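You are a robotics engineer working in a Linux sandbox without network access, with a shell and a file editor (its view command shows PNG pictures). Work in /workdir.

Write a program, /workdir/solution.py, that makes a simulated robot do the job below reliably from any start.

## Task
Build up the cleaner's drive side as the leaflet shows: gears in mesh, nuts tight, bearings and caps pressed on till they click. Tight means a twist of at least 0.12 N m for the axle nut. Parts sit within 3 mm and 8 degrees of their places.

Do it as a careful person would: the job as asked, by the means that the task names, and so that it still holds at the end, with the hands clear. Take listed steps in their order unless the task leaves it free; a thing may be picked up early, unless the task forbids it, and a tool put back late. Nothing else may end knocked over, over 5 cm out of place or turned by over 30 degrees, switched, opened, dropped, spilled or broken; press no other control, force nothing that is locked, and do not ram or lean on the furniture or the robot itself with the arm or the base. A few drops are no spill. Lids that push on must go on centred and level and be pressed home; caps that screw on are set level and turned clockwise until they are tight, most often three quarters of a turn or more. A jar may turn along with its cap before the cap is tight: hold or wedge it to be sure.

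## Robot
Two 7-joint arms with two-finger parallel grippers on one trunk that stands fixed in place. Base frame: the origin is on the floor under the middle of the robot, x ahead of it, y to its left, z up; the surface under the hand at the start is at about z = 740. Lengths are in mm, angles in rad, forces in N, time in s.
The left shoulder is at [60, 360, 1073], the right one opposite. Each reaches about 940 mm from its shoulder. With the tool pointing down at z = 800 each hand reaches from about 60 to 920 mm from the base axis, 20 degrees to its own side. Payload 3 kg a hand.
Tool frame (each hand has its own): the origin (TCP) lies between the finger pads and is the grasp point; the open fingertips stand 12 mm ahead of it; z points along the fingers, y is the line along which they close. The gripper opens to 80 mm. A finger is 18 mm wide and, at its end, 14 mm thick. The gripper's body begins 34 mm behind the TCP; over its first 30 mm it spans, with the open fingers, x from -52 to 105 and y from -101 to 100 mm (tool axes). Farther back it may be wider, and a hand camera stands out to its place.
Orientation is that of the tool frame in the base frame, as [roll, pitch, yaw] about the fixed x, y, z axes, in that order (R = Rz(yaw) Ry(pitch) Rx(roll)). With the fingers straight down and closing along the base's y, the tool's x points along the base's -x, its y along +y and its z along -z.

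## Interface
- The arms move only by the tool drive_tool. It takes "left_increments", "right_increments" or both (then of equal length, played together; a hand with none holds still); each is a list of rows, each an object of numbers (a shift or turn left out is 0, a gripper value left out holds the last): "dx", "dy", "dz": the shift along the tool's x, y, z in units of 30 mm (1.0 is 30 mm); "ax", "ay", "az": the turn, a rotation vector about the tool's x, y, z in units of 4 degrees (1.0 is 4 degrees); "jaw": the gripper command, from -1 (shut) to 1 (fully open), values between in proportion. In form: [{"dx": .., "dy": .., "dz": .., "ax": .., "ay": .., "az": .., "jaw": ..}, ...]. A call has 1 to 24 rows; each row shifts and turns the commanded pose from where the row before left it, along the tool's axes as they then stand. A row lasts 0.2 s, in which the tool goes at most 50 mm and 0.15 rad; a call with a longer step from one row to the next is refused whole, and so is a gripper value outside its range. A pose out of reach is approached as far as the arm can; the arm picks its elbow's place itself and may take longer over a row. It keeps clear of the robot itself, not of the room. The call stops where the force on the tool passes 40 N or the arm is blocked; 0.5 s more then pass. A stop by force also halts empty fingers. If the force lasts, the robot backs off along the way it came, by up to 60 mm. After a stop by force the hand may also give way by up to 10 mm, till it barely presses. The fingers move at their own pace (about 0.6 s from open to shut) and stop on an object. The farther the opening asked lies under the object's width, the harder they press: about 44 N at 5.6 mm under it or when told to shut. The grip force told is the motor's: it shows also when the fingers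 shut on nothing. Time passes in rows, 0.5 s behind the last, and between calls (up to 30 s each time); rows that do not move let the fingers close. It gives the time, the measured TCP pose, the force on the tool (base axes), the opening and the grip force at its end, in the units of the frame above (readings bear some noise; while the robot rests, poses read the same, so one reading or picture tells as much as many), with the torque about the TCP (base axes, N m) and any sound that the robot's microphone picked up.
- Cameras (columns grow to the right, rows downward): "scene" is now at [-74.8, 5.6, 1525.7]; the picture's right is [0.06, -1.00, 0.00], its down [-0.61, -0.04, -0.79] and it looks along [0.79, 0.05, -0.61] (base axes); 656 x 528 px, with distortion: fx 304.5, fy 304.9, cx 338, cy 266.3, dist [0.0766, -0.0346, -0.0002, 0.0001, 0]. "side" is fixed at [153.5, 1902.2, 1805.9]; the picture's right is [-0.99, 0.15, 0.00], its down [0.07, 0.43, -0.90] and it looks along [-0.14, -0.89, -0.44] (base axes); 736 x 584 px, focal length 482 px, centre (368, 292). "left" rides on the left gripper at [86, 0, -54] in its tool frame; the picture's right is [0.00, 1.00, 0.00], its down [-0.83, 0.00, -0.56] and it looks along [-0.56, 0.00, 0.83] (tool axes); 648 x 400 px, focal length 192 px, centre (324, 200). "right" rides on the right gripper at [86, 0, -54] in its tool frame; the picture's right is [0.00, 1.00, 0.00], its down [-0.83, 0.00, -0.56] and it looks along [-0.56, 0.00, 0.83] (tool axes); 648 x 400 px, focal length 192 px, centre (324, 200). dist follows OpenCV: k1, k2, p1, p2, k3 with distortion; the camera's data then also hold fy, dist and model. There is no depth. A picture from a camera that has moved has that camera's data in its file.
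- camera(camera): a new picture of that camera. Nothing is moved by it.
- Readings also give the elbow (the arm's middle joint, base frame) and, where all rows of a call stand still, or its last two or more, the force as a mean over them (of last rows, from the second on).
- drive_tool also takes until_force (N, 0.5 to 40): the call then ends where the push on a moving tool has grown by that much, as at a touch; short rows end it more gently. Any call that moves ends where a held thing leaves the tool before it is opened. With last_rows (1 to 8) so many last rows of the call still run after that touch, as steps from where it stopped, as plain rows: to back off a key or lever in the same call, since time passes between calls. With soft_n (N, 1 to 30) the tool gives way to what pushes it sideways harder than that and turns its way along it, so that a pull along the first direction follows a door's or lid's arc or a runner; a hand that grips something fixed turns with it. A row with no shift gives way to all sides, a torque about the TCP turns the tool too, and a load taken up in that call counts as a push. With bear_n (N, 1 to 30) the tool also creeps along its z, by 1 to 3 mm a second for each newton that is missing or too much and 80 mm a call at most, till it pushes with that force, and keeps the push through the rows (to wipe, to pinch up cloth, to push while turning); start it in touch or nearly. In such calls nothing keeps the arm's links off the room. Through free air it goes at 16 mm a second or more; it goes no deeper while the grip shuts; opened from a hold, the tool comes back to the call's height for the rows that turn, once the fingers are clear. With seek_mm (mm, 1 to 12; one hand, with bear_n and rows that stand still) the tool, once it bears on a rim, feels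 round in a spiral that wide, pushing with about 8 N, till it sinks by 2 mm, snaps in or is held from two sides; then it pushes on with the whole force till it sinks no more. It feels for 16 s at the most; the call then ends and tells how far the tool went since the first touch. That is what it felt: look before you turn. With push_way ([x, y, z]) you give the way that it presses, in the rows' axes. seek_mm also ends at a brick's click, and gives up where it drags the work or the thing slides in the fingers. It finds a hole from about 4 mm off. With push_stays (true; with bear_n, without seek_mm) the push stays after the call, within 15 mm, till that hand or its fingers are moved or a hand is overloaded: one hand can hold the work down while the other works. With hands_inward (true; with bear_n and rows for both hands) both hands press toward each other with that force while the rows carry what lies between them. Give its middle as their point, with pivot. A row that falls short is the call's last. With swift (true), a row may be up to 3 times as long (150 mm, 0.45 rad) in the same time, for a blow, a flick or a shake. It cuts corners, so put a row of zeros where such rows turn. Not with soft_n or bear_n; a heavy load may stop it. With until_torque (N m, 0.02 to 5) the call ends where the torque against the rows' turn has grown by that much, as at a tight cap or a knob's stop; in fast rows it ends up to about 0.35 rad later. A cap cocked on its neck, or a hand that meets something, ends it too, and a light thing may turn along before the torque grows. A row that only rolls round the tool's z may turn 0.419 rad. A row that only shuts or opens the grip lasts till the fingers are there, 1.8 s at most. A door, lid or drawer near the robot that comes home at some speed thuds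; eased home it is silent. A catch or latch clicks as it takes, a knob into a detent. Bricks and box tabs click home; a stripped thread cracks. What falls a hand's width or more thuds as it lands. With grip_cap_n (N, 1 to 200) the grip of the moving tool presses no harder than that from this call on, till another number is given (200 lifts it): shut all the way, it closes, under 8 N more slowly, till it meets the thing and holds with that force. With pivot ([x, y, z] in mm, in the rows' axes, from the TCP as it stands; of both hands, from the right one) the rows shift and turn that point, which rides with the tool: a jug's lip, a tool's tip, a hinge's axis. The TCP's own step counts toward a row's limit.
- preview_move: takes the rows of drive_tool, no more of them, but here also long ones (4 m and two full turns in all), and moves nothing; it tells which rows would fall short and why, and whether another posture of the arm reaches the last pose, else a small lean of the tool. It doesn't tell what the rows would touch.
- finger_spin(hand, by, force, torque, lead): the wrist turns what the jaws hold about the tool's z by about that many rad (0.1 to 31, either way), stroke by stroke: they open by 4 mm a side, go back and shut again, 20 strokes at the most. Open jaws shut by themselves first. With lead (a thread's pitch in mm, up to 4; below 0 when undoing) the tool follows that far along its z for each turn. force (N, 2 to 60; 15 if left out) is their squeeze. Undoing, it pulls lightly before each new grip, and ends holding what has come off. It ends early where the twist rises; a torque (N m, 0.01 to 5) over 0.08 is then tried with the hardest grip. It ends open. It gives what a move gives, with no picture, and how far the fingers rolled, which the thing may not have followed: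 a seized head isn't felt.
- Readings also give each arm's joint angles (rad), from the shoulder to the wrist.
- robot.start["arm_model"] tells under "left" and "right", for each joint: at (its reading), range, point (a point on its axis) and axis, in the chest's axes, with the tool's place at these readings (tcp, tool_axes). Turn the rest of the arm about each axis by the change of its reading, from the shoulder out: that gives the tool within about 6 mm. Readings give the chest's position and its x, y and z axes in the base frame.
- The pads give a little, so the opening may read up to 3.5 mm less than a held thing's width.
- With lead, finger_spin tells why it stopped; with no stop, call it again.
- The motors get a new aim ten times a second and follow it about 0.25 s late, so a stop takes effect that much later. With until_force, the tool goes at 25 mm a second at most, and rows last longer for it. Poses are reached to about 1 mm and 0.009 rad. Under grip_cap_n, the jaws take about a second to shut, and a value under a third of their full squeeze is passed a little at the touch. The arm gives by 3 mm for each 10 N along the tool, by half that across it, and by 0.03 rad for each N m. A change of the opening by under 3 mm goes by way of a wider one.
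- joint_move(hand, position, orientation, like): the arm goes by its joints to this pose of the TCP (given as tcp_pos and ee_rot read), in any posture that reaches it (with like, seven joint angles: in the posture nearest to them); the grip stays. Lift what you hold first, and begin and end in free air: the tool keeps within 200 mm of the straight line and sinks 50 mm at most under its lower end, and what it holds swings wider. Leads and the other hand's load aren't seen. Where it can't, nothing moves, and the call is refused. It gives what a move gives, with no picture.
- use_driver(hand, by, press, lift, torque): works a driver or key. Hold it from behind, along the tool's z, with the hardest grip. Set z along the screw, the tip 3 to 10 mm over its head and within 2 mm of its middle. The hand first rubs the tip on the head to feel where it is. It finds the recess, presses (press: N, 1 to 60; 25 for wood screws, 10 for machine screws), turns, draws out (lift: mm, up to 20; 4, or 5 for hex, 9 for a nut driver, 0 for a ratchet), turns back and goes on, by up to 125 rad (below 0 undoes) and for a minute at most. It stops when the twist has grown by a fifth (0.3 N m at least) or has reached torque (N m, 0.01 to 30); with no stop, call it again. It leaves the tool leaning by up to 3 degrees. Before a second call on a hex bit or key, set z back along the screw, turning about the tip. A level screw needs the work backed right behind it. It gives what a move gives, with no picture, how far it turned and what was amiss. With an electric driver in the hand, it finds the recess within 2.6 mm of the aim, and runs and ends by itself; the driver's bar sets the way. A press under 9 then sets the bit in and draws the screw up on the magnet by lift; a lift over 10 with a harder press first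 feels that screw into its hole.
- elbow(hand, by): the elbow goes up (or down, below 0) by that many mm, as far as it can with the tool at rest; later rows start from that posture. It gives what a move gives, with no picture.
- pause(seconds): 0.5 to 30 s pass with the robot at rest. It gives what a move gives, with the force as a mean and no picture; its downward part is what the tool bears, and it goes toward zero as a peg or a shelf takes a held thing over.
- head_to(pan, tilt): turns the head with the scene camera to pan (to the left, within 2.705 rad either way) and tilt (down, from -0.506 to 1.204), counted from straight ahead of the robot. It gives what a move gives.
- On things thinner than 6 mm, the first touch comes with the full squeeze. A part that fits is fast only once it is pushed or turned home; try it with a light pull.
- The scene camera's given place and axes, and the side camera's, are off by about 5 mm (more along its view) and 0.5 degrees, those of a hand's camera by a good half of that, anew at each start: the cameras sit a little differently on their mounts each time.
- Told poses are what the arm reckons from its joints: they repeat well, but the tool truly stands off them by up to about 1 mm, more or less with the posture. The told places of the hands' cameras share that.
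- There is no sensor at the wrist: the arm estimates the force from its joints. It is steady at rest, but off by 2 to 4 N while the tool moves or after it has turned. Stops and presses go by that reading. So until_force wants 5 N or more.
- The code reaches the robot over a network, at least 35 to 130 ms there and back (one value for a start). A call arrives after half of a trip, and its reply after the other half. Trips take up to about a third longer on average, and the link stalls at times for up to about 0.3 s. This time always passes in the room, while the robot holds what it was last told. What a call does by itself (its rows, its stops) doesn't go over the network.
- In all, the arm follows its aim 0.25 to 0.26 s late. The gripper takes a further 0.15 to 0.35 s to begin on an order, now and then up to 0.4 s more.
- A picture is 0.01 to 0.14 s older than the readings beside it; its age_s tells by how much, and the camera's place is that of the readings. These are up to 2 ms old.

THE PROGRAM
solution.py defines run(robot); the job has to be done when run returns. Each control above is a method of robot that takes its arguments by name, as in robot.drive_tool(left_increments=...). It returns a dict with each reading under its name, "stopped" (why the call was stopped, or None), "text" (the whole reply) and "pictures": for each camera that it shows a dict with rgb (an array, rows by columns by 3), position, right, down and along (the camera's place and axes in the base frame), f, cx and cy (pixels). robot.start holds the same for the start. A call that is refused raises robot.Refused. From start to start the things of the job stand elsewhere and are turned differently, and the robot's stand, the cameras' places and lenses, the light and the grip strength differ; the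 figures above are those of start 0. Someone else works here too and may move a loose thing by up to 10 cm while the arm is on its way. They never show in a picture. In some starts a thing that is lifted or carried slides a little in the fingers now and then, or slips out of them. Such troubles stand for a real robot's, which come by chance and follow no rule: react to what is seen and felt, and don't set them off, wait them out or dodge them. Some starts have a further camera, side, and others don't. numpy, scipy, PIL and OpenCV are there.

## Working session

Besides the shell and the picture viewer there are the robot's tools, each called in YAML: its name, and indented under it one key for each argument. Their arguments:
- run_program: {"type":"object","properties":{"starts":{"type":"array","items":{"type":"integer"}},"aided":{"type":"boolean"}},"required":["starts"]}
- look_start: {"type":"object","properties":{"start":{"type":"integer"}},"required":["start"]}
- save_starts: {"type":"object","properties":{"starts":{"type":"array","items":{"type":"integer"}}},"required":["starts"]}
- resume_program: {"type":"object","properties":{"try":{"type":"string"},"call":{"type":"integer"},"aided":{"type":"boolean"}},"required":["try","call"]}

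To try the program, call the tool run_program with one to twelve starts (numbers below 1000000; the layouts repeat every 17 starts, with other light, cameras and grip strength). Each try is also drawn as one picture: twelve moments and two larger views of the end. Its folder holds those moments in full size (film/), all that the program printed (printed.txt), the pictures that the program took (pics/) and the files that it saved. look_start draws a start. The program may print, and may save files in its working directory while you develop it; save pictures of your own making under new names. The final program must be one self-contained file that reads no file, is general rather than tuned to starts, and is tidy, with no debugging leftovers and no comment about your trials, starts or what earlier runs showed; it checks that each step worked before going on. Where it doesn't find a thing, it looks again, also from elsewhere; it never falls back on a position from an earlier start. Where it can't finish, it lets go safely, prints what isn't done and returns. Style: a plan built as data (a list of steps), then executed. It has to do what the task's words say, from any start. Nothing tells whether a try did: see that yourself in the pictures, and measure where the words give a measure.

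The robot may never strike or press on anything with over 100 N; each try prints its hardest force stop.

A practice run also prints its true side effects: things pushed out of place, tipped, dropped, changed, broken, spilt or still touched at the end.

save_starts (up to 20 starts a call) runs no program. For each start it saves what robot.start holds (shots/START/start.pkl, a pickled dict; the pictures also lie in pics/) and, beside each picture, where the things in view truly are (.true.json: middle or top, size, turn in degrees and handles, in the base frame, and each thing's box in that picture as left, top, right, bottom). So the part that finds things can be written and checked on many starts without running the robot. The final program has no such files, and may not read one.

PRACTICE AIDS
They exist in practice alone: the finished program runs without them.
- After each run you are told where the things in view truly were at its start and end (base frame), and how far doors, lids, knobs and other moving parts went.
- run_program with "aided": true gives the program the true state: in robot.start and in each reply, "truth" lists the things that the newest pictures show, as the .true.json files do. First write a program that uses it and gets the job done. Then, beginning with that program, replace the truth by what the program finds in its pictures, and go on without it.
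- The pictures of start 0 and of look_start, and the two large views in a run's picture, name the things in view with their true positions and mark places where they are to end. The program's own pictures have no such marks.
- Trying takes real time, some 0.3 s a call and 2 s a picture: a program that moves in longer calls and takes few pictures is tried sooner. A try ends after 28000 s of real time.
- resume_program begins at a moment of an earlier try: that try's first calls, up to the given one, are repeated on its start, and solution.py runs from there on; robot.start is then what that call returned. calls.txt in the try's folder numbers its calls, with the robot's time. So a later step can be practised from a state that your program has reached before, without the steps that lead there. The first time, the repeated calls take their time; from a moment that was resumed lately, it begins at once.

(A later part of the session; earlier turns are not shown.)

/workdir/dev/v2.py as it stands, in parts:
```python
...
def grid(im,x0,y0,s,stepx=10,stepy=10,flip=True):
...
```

View /workdir/pics/a.png

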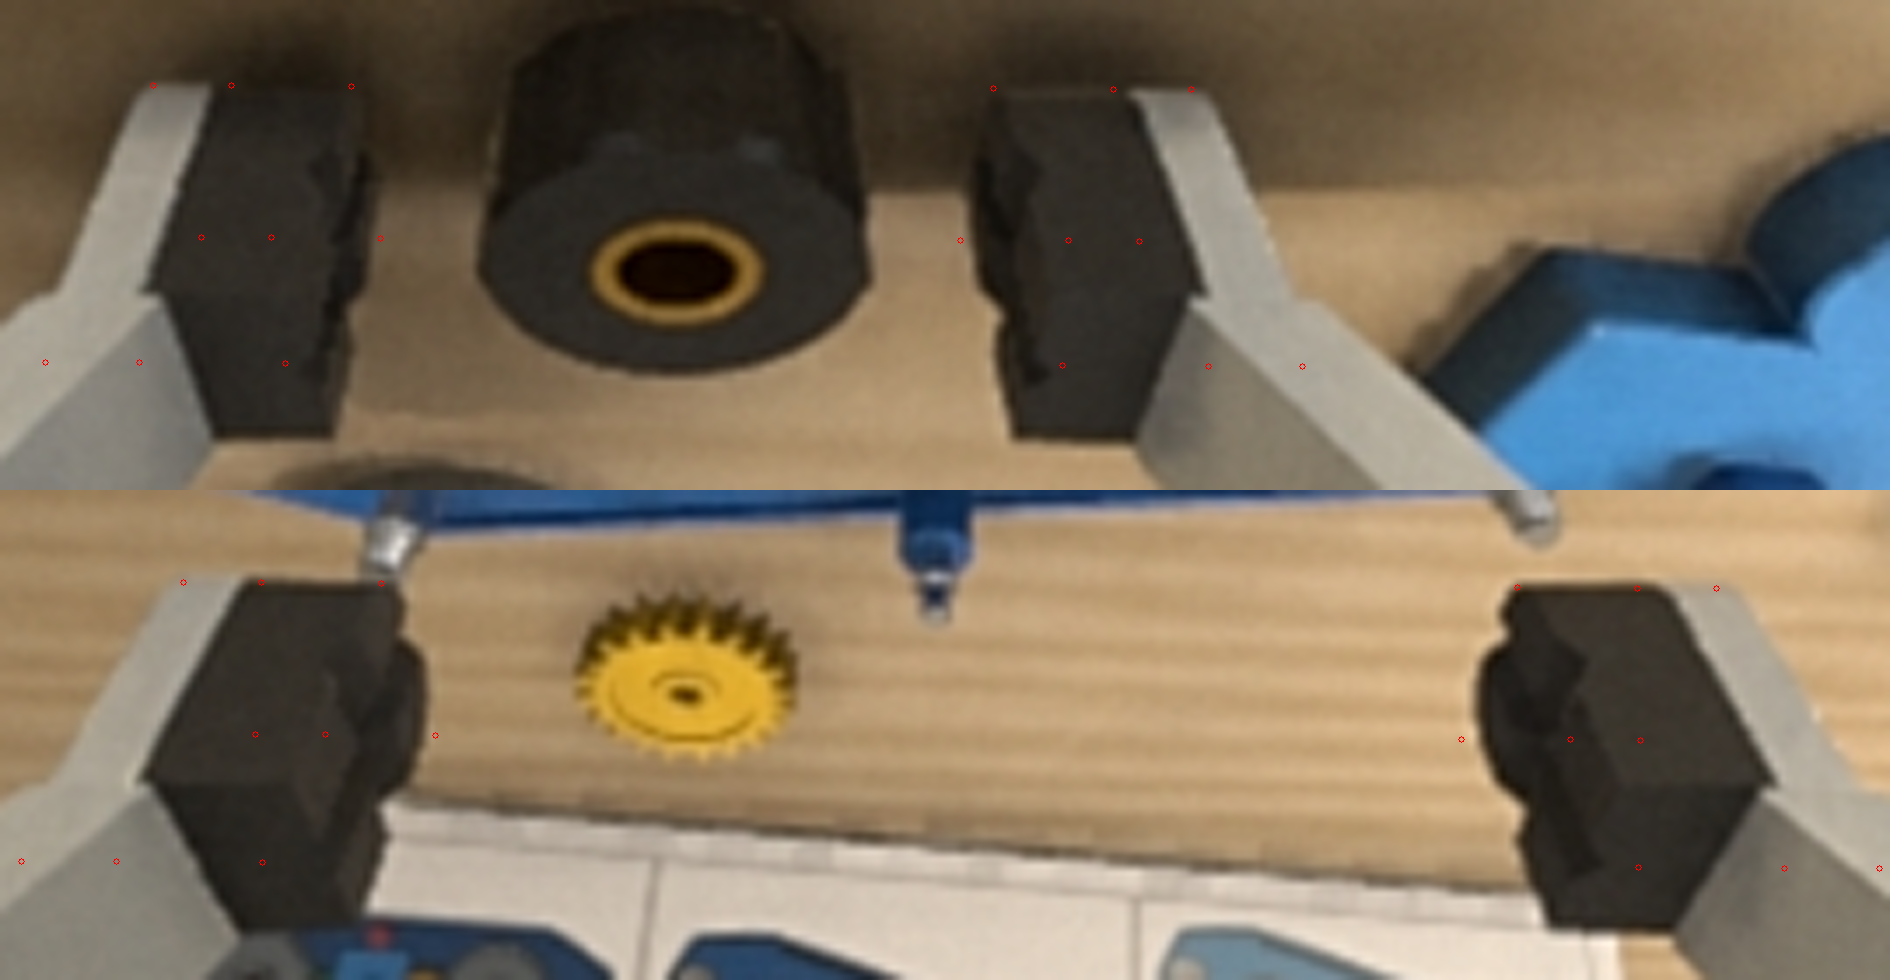

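```bash
cd /workdir; mkdir -p src; cat > src/a_head.py <<'EOF'
"""Builds up the drive side of the cleaner as its leaflet shows.

Lengths are in mm and angles in rad.  Heights of parts and pins count from the table.
A hand's pose is (x, y, z, yaw, pitch): at yaw 0 and pitch 0 the fingers point down and the
camera is on the robot's side; a positive pitch leans the fingers away from the camera.
"""
import itertools
import math
import re
from dataclasses import dataclass, field

import cv2
import numpy as np
from scipy.ndimage import gaussian_filter1d, maximum_filter
from scipy.spatial.transform import Rotation


def turn_z(angle):
    c, s = math.cos(angle), math.sin(angle)
    return np.array([[c, -s, 0], [s, c, 0], [0, 0, 1]])


def turn_y(angle):
    c, s = math.cos(angle), math.sin(angle)
    return np.array([[c, 0, s], [0, 1, 0], [-s, 0, c]])


def tool_axes(pose):
    return turn_z(pose[3]) @ turn_y(math.pi - pose[4])


def wrap(angle, period=2 * math.pi):
    return (angle + period / 2) % period - period / 2


def unit(angle):
    return np.stack([np.cos(angle), np.sin(angle)], -1)


def length(vector):
    return np.linalg.norm(vector, axis=-1)

EOF
cat > dev/hand0.py <<'EOF'
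import pickle
np.set_printoptions(suppress=True,linewidth=200,precision=2)
class Hand:
    def __init__(self, robot, side):
        self.robot, self.side = robot, side
        self.sign = 1 if side == 'left' else -1
        self.shoulder = np.array(robot.start['arm_model'][side]['point'][0]) + robot.start['chest position']
        self.pose = np.zeros(5)
        self.read(robot.start); self.settle()
    def read(self, reply):
        self.reply = reply
        self.position = np.array(reply[self.side + '_tcp_pos'])
        self.axes = Rotation.from_euler('xyz', reply[self.side + '_ee_rot']).as_matrix()
        self.width = reply[self.side + '_width']
        self.force = np.array(reply[self.side + '_wrist_force'])
        return reply
    def measured(self):
        x, y, z = self.axes.T
        yaw = self.pose[3] + wrap(math.atan2(-y[0], y[1]) - self.pose[3])
        return np.array([*self.position, yaw, math.atan2(-x[2], -z[2])])
    def settle(self):
        self.pose = self.measured(); self.aim = self.position, self.axes
    def heading(self, xy):
        return math.atan2(xy[1] - self.shoulder[1], xy[0] - self.shoulder[0])
    def stretch(self, pose):
        along = tool_axes(pose)[:, 2]
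        span = pose[:3] - 207 * along - self.shoulder
        return math.hypot(span @ along, length(np.cross(span, along)) - 88)
    def move(self, goal, step=45, jaw=None, **options):
        goal = np.array(goal, float); change = goal - self.pose
        count = max(1, math.ceil(length(change[:3]) / step), math.ceil(length(change[3:]) / 0.13))
        poses = [self.pose + change * (i + 1) / count for i in range(count)] + ([] if options else [goal])
        for first in range(0, len(poses), 24):
            rows = []
            for pose in poses[first:first + 24]:
                (p, A), B = self.aim, tool_axes(pose)
                values = [*(A.T @ (pose[:3] - p) / 30), *(Rotation.from_matrix(A.T @ B).as_rotvec(degrees=True) / 4)]
                rows.append(dict(zip(('dx', 'dy', 'dz', 'ax', 'ay', 'az'), map(float, values))))
                self.aim, self.pose = (pose[:3], B), pose
            if jaw is not None: rows[0]['jaw'] = jaw / 40 - 1
            reply = self.read(self.robot.drive_tool(**{self.side + '_increments': rows}, **options))
            if reply['stopped'] or length(self.position - self.pose[:3]) > 4:
                print('short', self.side, self.position, self.pose, reply['stopped'], reply[self.side+'_joint angles'])
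                self.settle(); break
        return reply
    def pic(self):
        r = self.read(self.robot.camera(camera=self.side)); d = dict(r['pictures'][self.side])
        d.update(tcp=self.position, R=self.axes, w=self.width, side=self.side, truth=r.get('truth'), q=r[self.side+'_joint angles']); return d
EOF
cat > dev/t2.py <<'EOF'
def run(robot):
    H={s:Hand(robot,s) for s in('left','right')}; pics=[]
    for h in H.values(): h.move([480,h.sign*430,1020,0,0])
    fr=[t for t in robot.start['truth'] if 'frame' in t['name']][0]
    for h in H.values():
        s=h.sign
        for x,y in ((600,400),(840,400),(800,130),(600,130)):
            hd=h.heading((x,s*y)); h.move([x,s*y,930,hd-s*math.pi,-0.42]); d=h.pic(); d['tag']='survey'; pics.append(d)
        for a in (1,0.5,0,-0.5):
            hd=h.heading(fr['centre']); yaw=hd-s*a*math.pi
            c=np.array(fr['centre'][:2])+unit(yaw)*20
            pose=np.array([*c,880,yaw,0])
            while h.stretch(pose)>705: pose[:2]-=5*unit(hd)
            h.move(pose); d=h.pic(); d['tag']='cal'; pics.append(d)
        h.move([480,s*430,1020,0,0])
    pickle.dump((pics,robot.start['truth']),open('survey.pkl','wb'))
EOF
cat src/a_head.py dev/hand0.py dev/t2.py > solution.py
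```

```text
(no output)
```

run_program:
  starts: [0,5,11,13]
  aided: true

```text
start 0: the program crashed; ended at 10 s after 5 calls; force stops 0; side effects: none; picture: runs/009_start0/film.png
truly, at the start (base frame, mm): cleaner side frame middle [783.0, -103.0, 776.0], turned -86.0 degrees; white pinion middle [656.0, 209.0, 746.0], turned 34.0 degrees; large idler gear middle [906.0, -167.0, 746.0], turned 166.0 degrees; small idler gear middle [606.0, 78.0, 746.0], turned 138.0 degrees; axle spacer middle [755.0, 249.0, 744.0], turned 56.0 degrees; drive wheel middle [840.0, 237.0, 761.0], turned 171.0 degrees; bumper roller middle [590.0, 327.0, 749.0], turned -174.0 degrees; axle spacer middle [553.0, -456.0, 744.0], turned 157.0 degrees; drive wheel middle [696.0, -366.0, 761.0], turned 174.0 degrees; bumper roller middle [633.0, -246.0, 749.0], turned -82.0 degrees; gear cover middle [615.0, -130.0, 751.0], turned -100.0 degrees; sealed bearing middle [847.0, 125.0, 744.0], turned 174.0 degrees; axle nut middle [673.0, 49.0, 747.0], turned 160.0 degrees; sealed bearing middle [568.0, -322.0, 744.0], turned -123.0 degrees; axle nut middle [561.0, -223.0, 747.0], turned -12.0 degrees; push cap middle [775.0, -375.0, 746.0], turned 86.0 degrees
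truly, at the end (base frame, mm): cleaner side frame middle [783.0, -103.0, 776.0], turned -86.0 degrees; white pinion middle [656.0, 209.0, 746.0], turned 34.0 degrees; large idler gear middle [906.0, -167.0, 746.0], turned 166.0 degrees; small idler gear middle [606.0, 78.0, 746.0], turned 138.0 degrees; axle spacer middle [755.0, 249.0, 744.0], turned 56.0 degrees; drive wheel middle [840.0, 237.0, 761.0], turned 171.0 degrees; bumper roller middle [590.0, 327.0, 749.0], turned -174.0 degrees; axle spacer middle [553.0, -456.0, 744.0], turned 157.0 degrees; drive wheel middle [696.0, -366.0, 761.0], turned 174.0 degrees; bumper roller middle [633.0, -246.0, 749.0], turned -82.0 degrees; gear cover middle [615.0, -130.0, 751.0], turned -100.0 degrees; sealed bearing middle [847.0, 125.0, 744.0], turned 174.0 degrees; axle nut middle [673.0, 49.0, 747.0], turned 160.0 degrees; sealed bearing middle [568.0, -322.0, 744.0], turned -123.0 degrees; axle nut middle [561.0, -223.0, 747.0], turned -12.0 degrees; push cap middle [775.0, -375.0, 746.0], turned 86.0 degrees
Traceback (most recent call last):
  File "solution.py", line 98, in run
    hd=h.heading((x,s*y)); h.move([x,s*y,930,hd-s*math.pi,-0.42]); d=h.pic(); d['tag']='survey'; pics.append(d)
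                                                                     ~~~~~^^
  File "solution.py", line 89, in pic
    r = self.read(self.robot.camera(camera=self.side)); d = dict(r['pictures'][self.side])
  File "solution.py", line 54, in read
    self.position = np.array(reply[self.side + '_tcp_pos'])
                             ~~~~~^^^^^^^^^^^^^^^^^^^^^^^^
KeyError: 'left_tcp_pos'

start 5: the program crashed; ended at 10 s after 5 calls; force stops 0; side effects: none; picture: runs/009_start5/film.png
truly, at the start (base frame, mm): cleaner side frame middle [856.0, 12.0, 776.0], turned 86.0 degrees; white pinion middle [703.0, -266.0, 746.0], turned -111.0 degrees; large idler gear middle [723.0, -172.0, 746.0], turned 113.0 degrees; small idler gear middle [578.0, 139.0, 746.0], turned -177.0 degrees; axle spacer middle [606.0, 233.0, 744.0], turned -172.0 degrees; drive wheel middle [800.0, 413.0, 761.0], turned 76.0 degrees; bumper roller middle [593.0, 362.0, 749.0], turned 159.0 degrees; axle spacer middle [729.0, -403.0, 744.0], turned 156.0 degrees; drive wheel middle [844.0, -418.0, 761.0], turned -128.0 degrees; bumper roller middle [797.0, -287.0, 749.0], turned 61.0 degrees; gear cover middle [625.0, -21.0, 751.0], turned -69.0 degrees; sealed bearing middle [727.0, -40.0, 744.0], turned 73.0 degrees; axle nut middle [642.0, 162.0, 747.0], turned 171.0 degrees; sealed bearing middle [640.0, -538.0, 744.0], turned 166.0 degrees; axle nut middle [682.0, -350.0, 747.0], turned -63.0 degrees; push cap middle [749.0, -515.0, 746.0], turned 131.0 degrees
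truly, at the end (base frame, mm): cleaner side frame middle [856.0, 12.0, 776.0], turned 86.0 degrees; white pinion middle [703.0, -266.0, 746.0], turned -111.0 degrees; large idler gear middle [723.0, -172.0, 746.0], turned 113.0 degrees; small idler gear middle [578.0, 139.0, 746.0], turned -177.0 degrees; axle spacer middle [606.0, 233.0, 744.0], turned -172.0 degrees; drive wheel middle [800.0, 413.0, 761.0], turned 76.0 degrees; bumper roller middle [593.0, 362.0, 749.0], turned 159.0 degrees; axle spacer middle [729.0, -403.0, 744.0], turned 156.0 degrees; drive wheel middle [844.0, -418.0, 761.0], turned -128.0 degrees; bumper roller middle [797.0, -287.0, 749.0], turned 61.0 degrees; gear cover middle [625.0, -21.0, 751.0], turned -69.0 degrees; sealed bearing middle [727.0, -40.0, 744.0], turned 73.0 degrees; axle nut middle [642.0, 162.0, 747.0], turned 171.0 degrees; sealed bearing middle [640.0, -538.0, 744.0], turned 166.0 degrees; axle nut middle [682.0, -350.0, 747.0], turned -63.0 degrees; push cap middle [749.0, -515.0, 746.0], turned 131.0 degrees
Traceback (most recent call last):
  File "solution.py", line 98, in run
    hd=h.heading((x,s*y)); h.move([x,s*y,930,hd-s*math.pi,-0.42]); d=h.pic(); d['tag']='survey'; pics.append(d)
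                                                                     ~~~~~^^
  File "solution.py", line 89, in pic
    r = self.read(self.robot.camera(camera=self.side)); d = dict(r['pictures'][self.side])
  File "solution.py", line 54, in read
    self.position = np.array(reply[self.side + '_tcp_pos'])
                             ~~~~~^^^^^^^^^^^^^^^^^^^^^^^^
KeyError: 'left_tcp_pos'

start 11: the program crashed; ended at 10 s after 5 calls; force stops 0; side effects: none; picture: runs/009_start11/film.png
truly, at the start (base frame, mm): cleaner side frame middle [735.0, -28.0, 776.0], turned 174.0 degrees; white pinion middle [931.0, 216.0, 746.0], turned 54.0 degrees; large idler gear middle [661.0, -190.0, 746.0], turned -73.0 degrees; small idler gear middle [811.0, 259.0, 746.0], turned 122.0 degrees; axle spacer middle [816.0, 327.0, 744.0], turned 44.0 degrees; drive wheel middle [646.0, 513.0, 761.0], turned -4.0 degrees; bumper roller middle [639.0, 299.0, 749.0], turned 32.0 degrees; axle spacer middle [814.0, -161.0, 744.0], turned 98.0 degrees; drive wheel middle [818.0, -238.0, 761.0], turned 180.0 degrees; bumper roller middle [644.0, -273.0, 749.0], turned -51.0 degrees; gear cover middle [676.0, 155.0, 751.0], turned 107.0 degrees; sealed bearing middle [734.0, 264.0, 744.0], turned -145.0 degrees; axle nut middle [811.0, 119.0, 747.0], turned 107.0 degrees; sealed bearing middle [726.0, -221.0, 744.0], turned -108.0 degrees; axle nut middle [558.0, -325.0, 747.0], turned -7.0 degrees; push cap middle [709.0, -334.0, 746.0], turned 51.0 degrees
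truly, at the end (base frame, mm): cleaner side frame middle [735.0, -28.0, 776.0], turned 174.0 degrees; white pinion middle [931.0, 216.0, 746.0], turned 54.0 degrees; large idler gear middle [661.0, -190.0, 746.0], turned -73.0 degrees; small idler gear middle [811.0, 259.0, 746.0], turned 122.0 degrees; axle spacer middle [816.0, 327.0, 744.0], turned 44.0 degrees; drive wheel middle [646.0, 513.0, 761.0], turned -4.0 degrees; bumper roller middle [639.0, 299.0, 749.0], turned 32.0 degrees; drive wheel middle [818.0, -238.0, 761.0], turned 180.0 degrees; bumper roller middle [644.0, -273.0, 749.0], turned -51.0 degrees; gear cover middle [676.0, 155.0, 751.0], turned 107.0 degrees; sealed bearing middle [734.0, 264.0, 744.0], turned -145.0 degrees; axle nut middle [811.0, 119.0, 747.0], turned 107.0 degrees; sealed bearing middle [726.0, -221.0, 744.0], turned -108.0 degrees; axle nut middle [558.0, -325.0, 747.0], turned -7.0 degrees; push cap middle [709.0, -334.0, 746.0], turned 51.0 degrees; push cap middle [703.0, 386.0, 746.0], turned 23.0 degrees
Traceback (most recent call last):
  File "solution.py", line 98, in run
    hd=h.heading((x,s*y)); h.move([x,s*y,930,hd-s*math.pi,-0.42]); d=h.pic(); d['tag']='survey'; pics.append(d)
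                                                                     ~~~~~^^
  File "solution.py", line 89, in pic
    r = self.read(self.robot.camera(camera=self.side)); d = dict(r['pictures'][self.side])
  File "solution.py", line 54, in read
    self.position = np.array(reply[self.side + '_tcp_pos'])
                             ~~~~~^^^^^^^^^^^^^^^^^^^^^^^^
KeyError: 'left_tcp_pos'

start 13: the program crashed; ended at 10 s after 5 calls; force stops 0; side effects: none; picture: runs/009_start13/film.png
truly, at the start (base frame, mm): cleaner side frame middle [770.0, 15.0, 776.0], turned -90.0 degrees; white pinion middle [879.0, -81.0, 746.0], turned -67.0 degrees; large idler gear middle [609.0, -65.0, 746.0], turned -113.0 degrees; small idler gear middle [645.0, 212.0, 746.0], turned -131.0 degrees; axle spacer middle [581.0, 56.0, 744.0], turned -45.0 degrees; drive wheel middle [955.0, 360.0, 761.0], turned -97.0 degrees; bumper roller middle [604.0, 133.0, 749.0], turned 45.0 degrees; axle spacer middle [615.0, -169.0, 744.0], turned -102.0 degrees; drive wheel middle [793.0, -417.0, 761.0], turned -156.0 degrees; bumper roller middle [726.0, -240.0, 749.0], turned 109.0 degrees; gear cover middle [786.0, 375.0, 751.0], turned -121.0 degrees; sealed bearing middle [755.0, 273.0, 744.0], turned 113.0 degrees; axle nut middle [627.0, 27.0, 747.0], turned 103.0 degrees; sealed bearing middle [602.0, -233.0, 744.0], turned 43.0 degrees; axle nut middle [784.0, -264.0, 747.0], turned -111.0 degrees; push cap middle [670.0, -150.0, 746.0], turned -162.0 degrees
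truly, at the end (base frame, mm): cleaner side frame middle [770.0, 15.0, 776.0], turned -90.0 degrees; white pinion middle [879.0, -81.0, 746.0], turned -67.0 degrees; large idler gear middle [609.0, -65.0, 746.0], turned -113.0 degrees; small idler gear middle [645.0, 212.0, 746.0], turned -131.0 degrees; axle spacer middle [581.0, 56.0, 744.0], turned -45.0 degrees; drive wheel middle [955.0, 360.0, 761.0], turned -97.0 degrees; bumper roller middle [604.0, 133.0, 749.0], turned 45.0 degrees; axle spacer middle [615.0, -169.0, 744.0], turned -102.0 degrees; drive wheel middle [793.0, -417.0, 761.0], turned -156.0 degrees; bumper roller middle [726.0, -240.0, 749.0], turned 109.0 degrees; gear cover middle [786.0, 375.0, 751.0], turned -121.0 degrees; sealed bearing middle [755.0, 273.0, 744.0], turned 113.0 degrees; axle nut middle [627.0, 27.0, 747.0], turned 103.0 degrees; sealed bearing middle [602.0, -233.0, 744.0], turned 43.0 degrees; axle nut middle [784.0, -264.0, 747.0], turned -111.0 degrees; push cap middle [670.0, -150.0, 746.0], turned -162.0 degrees
Traceback (most recent call last):
  File "solution.py", line 98, in run
    hd=h.heading((x,s*y)); h.move([x,s*y,930,hd-s*math.pi,-0.42]); d=h.pic(); d['tag']='survey'; pics.append(d)
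                                                                     ~~~~~^^
  File "solution.py", line 89, in pic
    r = self.read(self.robot.camera(camera=self.side)); d = dict(r['pictures'][self.side])
  File "solution.py", line 54, in read
    self.position = np.array(reply[self.side + '_tcp_pos'])
                             ~~~~~^^^^^^^^^^^^^^^^^^^^^^^^
KeyError: 'left_tcp_pos'
```

```bash
cd /workdir; sed -i 's/r = self.read(self.robot.camera(camera=self.side)); d/r = self.robot.camera(camera=self.side); d/; s/q=r\[self.side+._joint angles.\]/q=self.reply[self.side+"_joint angles"], keys=list(r)/' dev/hand0.py; cat src/a_head.py dev/hand0.py dev/t2.py > solution.py
```

```text
(no output)
```

run_program:
  starts: [5]
  aided: true

```text
start 5: the program ran to its end; ended at 61 s after 38 calls; force stops 0; side effects: none; picture: runs/010_start5/film.png
truly, at the start (base frame, mm): cleaner side frame middle [856.0, 12.0, 776.0], turned 86.0 degrees; white pinion middle [703.0, -266.0, 746.0], turned -111.0 degrees; large idler gear middle [723.0, -172.0, 746.0], turned 113.0 degrees; small idler gear middle [578.0, 139.0, 746.0], turned -177.0 degrees; axle spacer middle [606.0, 233.0, 744.0], turned -172.0 degrees; drive wheel middle [800.0, 413.0, 761.0], turned 76.0 degrees; bumper roller middle [593.0, 362.0, 749.0], turned 159.0 degrees; axle spacer middle [729.0, -403.0, 744.0], turned 156.0 degrees; drive wheel middle [844.0, -418.0, 761.0], turned -128.0 degrees; bumper roller middle [797.0, -287.0, 749.0], turned 61.0 degrees; gear cover middle [625.0, -21.0, 751.0], turned -69.0 degrees; sealed bearing middle [727.0, -40.0, 744.0], turned 73.0 degrees; axle nut middle [642.0, 162.0, 747.0], turned 171.0 degrees; sealed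 bearing middle [640.0, -538.0, 744.0], turned 166.0 degrees; axle nut middle [682.0, -350.0, 747.0], turned -63.0 degrees; push cap middle [749.0, -515.0, 746.0], turned 131.0 degrees
truly, at the end (base frame, mm): cleaner side frame middle [856.0, 12.0, 776.0], turned 86.0 degrees; white pinion middle [703.0, -266.0, 746.0], turned -111.0 degrees; large idler gear middle [723.0, -172.0, 746.0], turned 113.0 degrees; small idler gear middle [578.0, 139.0, 746.0], turned -177.0 degrees; axle spacer middle [606.0, 233.0, 744.0], turned -172.0 degrees; drive wheel middle [800.0, 413.0, 761.0], turned 76.0 degrees; bumper roller middle [593.0, 362.0, 749.0], turned 159.0 degrees; axle spacer middle [729.0, -403.0, 744.0], turned 156.0 degrees; drive wheel middle [844.0, -418.0, 761.0], turned -128.0 degrees; bumper roller middle [797.0, -287.0, 749.0], turned 61.0 degrees; gear cover middle [625.0, -21.0, 751.0], turned -69.0 degrees; sealed bearing middle [727.0, -40.0, 744.0], turned 73.0 degrees; axle nut middle [642.0, 162.0, 747.0], turned 171.0 degrees; sealed bearing middle [640.0, -538.0, 744.0], turned 166.0 degrees; axle nut middle [682.0, -350.0, 747.0], turned -63.0 degrees; push cap middle [749.0, -515.0, 746.0], turned 131.0 degrees
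```

```bash
cd /workdir; python3 -c "
import pickle,glob,numpy as np,cv2
P,T=pickle.load(open(sorted(glob.glob('runs/*/survey.pkl'))[-1],'rb'))
print(P[0]['keys'],len(P[0]['truth']),[len(p['truth']) for p in P],[sum('cap' in t['name'] for t in p['truth']) for p in P])
for p in P[:8]: print(p['q'],(p['R'].T@(p['position']-p['tcp'])).round(1))
I=[p['rgb'] for p in P]
cv2.imwrite('pics/a.png',np.vstack([np.hstack([I[i] for i in r]) for r in ((0,1,2),(3,4,5),(6,7,9))])[...,::-1])
"
```

```text
['stopped', 'text', 'taken', 'truth', 'pictures'] 16 [16, 16, 16, 16, 16, 16, 16, 16, 16, 16, 16, 16, 16, 16, 16, 16] [1, 1, 1, 1, 1, 1, 1, 1, 1, 1, 1, 1, 1, 2, 1, 1]
[-0.119, 0.112, 0.042, 2.52, -0.028, 0.093, -3.117] [ 86.4  -0.2 -54.6]
[-0.091, 0.702, 0.045, 1.553, -0.049, 0.469, -3.114] [ 86.2   0.  -54.7]
[0.183, 0.684, 0.136, 1.588, -0.166, 0.456, -3.042] [ 86.3  -0.7 -54.7]
[0.197, 0.222, 0.183, 2.363, -0.175, 0.14, -3.007] [ 86.3  -0.1 -54.6]
[0.326, 1.052, 0.162, 0.923, -0.147, 1.178, -3.087] [ 85.9  -0.1 -55.1]
[0.461, 1.051, -0.045, 0.915, 0.04, 1.18, -1.562] [ 86.   -0.1 -54.6]
[0.562, 1.065, -0.288, 0.922, 0.272, 1.185, -0.096] [ 86.3   0.2 -54.5]
[0.646, 1.114, -0.52, 0.904, 0.496, 1.225, 1.374] [ 86.1   0.1 -54.5]
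```

View /workdir/pics/a.png

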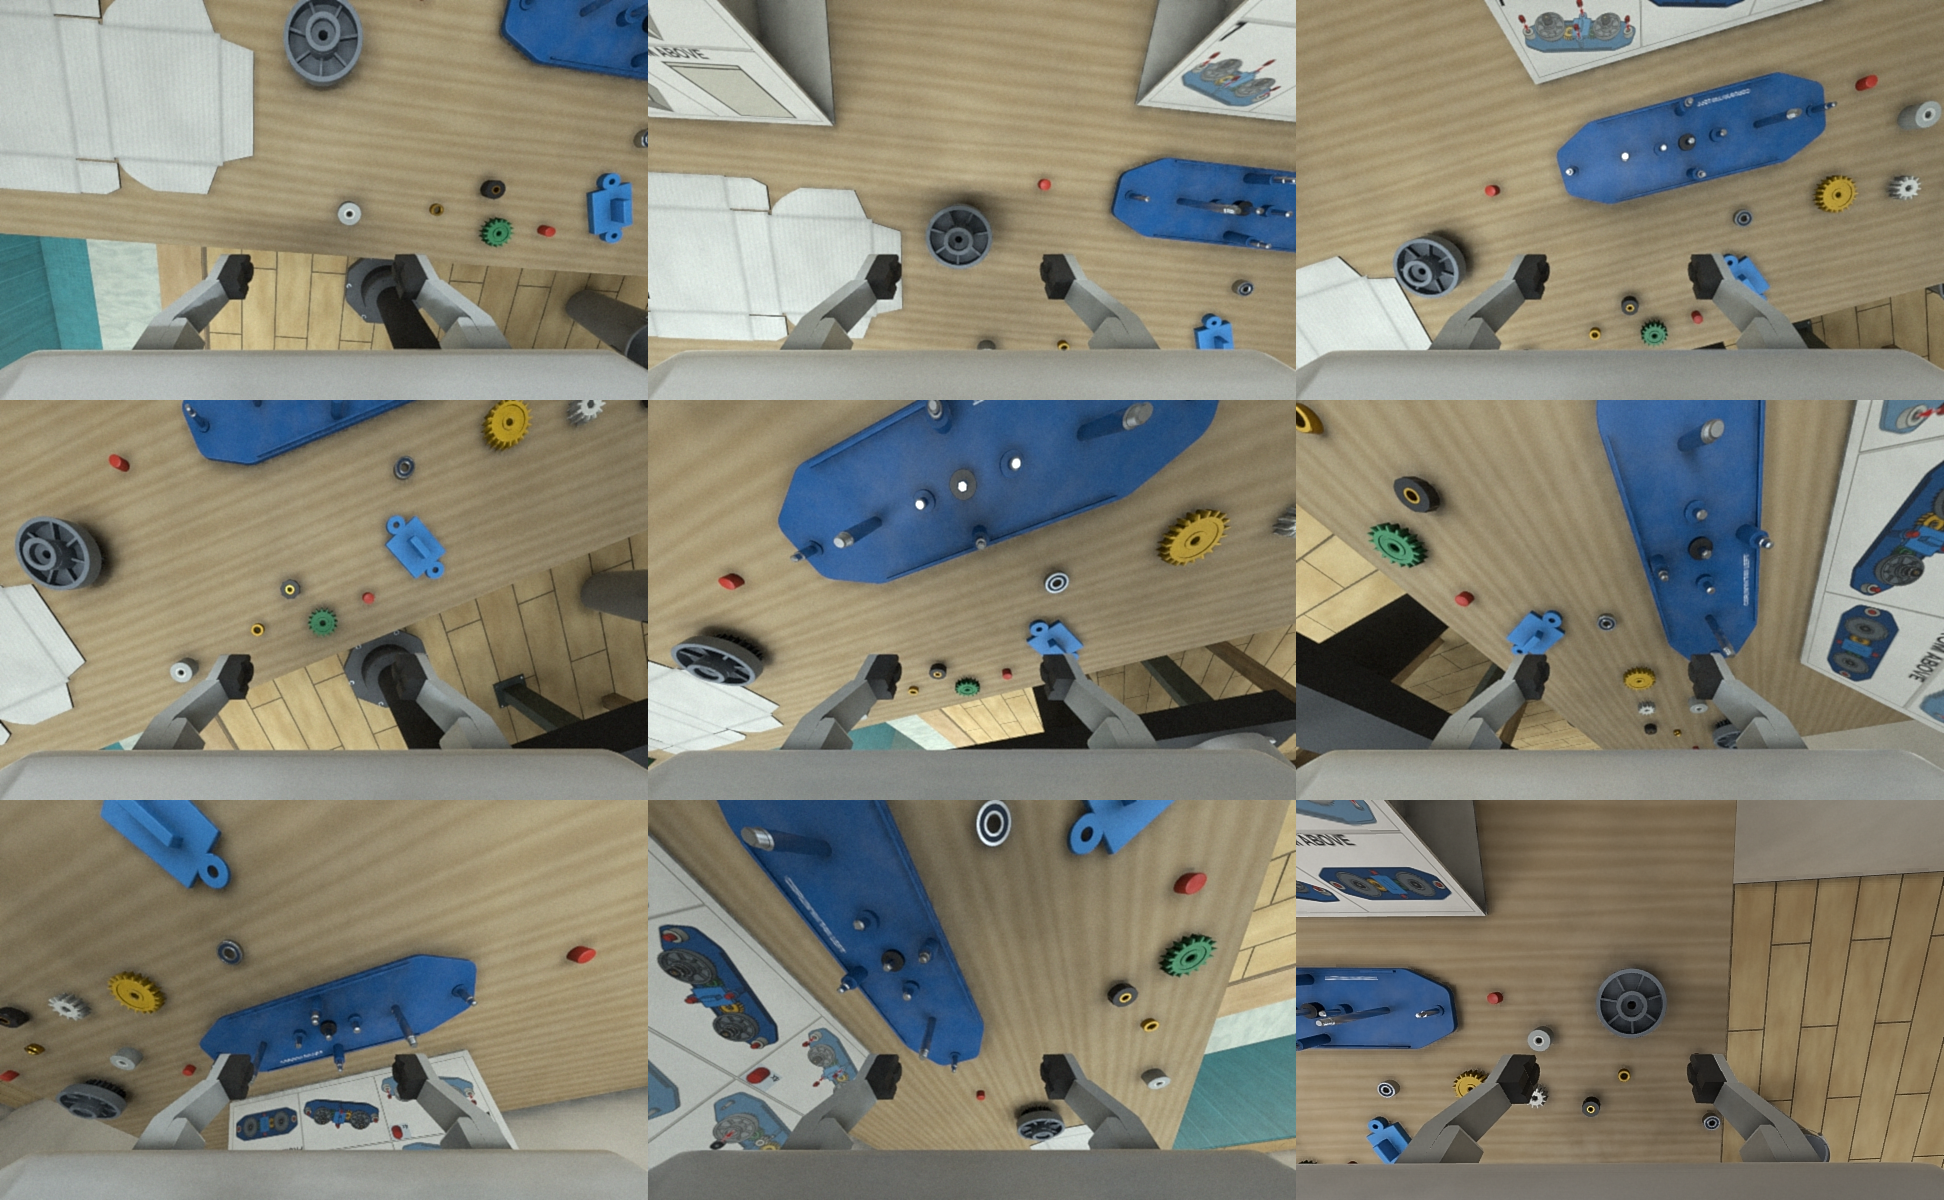

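```bash
cd /workdir; sed -i 's/((600,400),(840,400),(800,130),(600,130))/((560,400),(790,400),(770,120),(560,120))/' dev/t2.py; cat src/a_head.py dev/hand0.py dev/t2.py > solution.py
```

```text
(no output)
```

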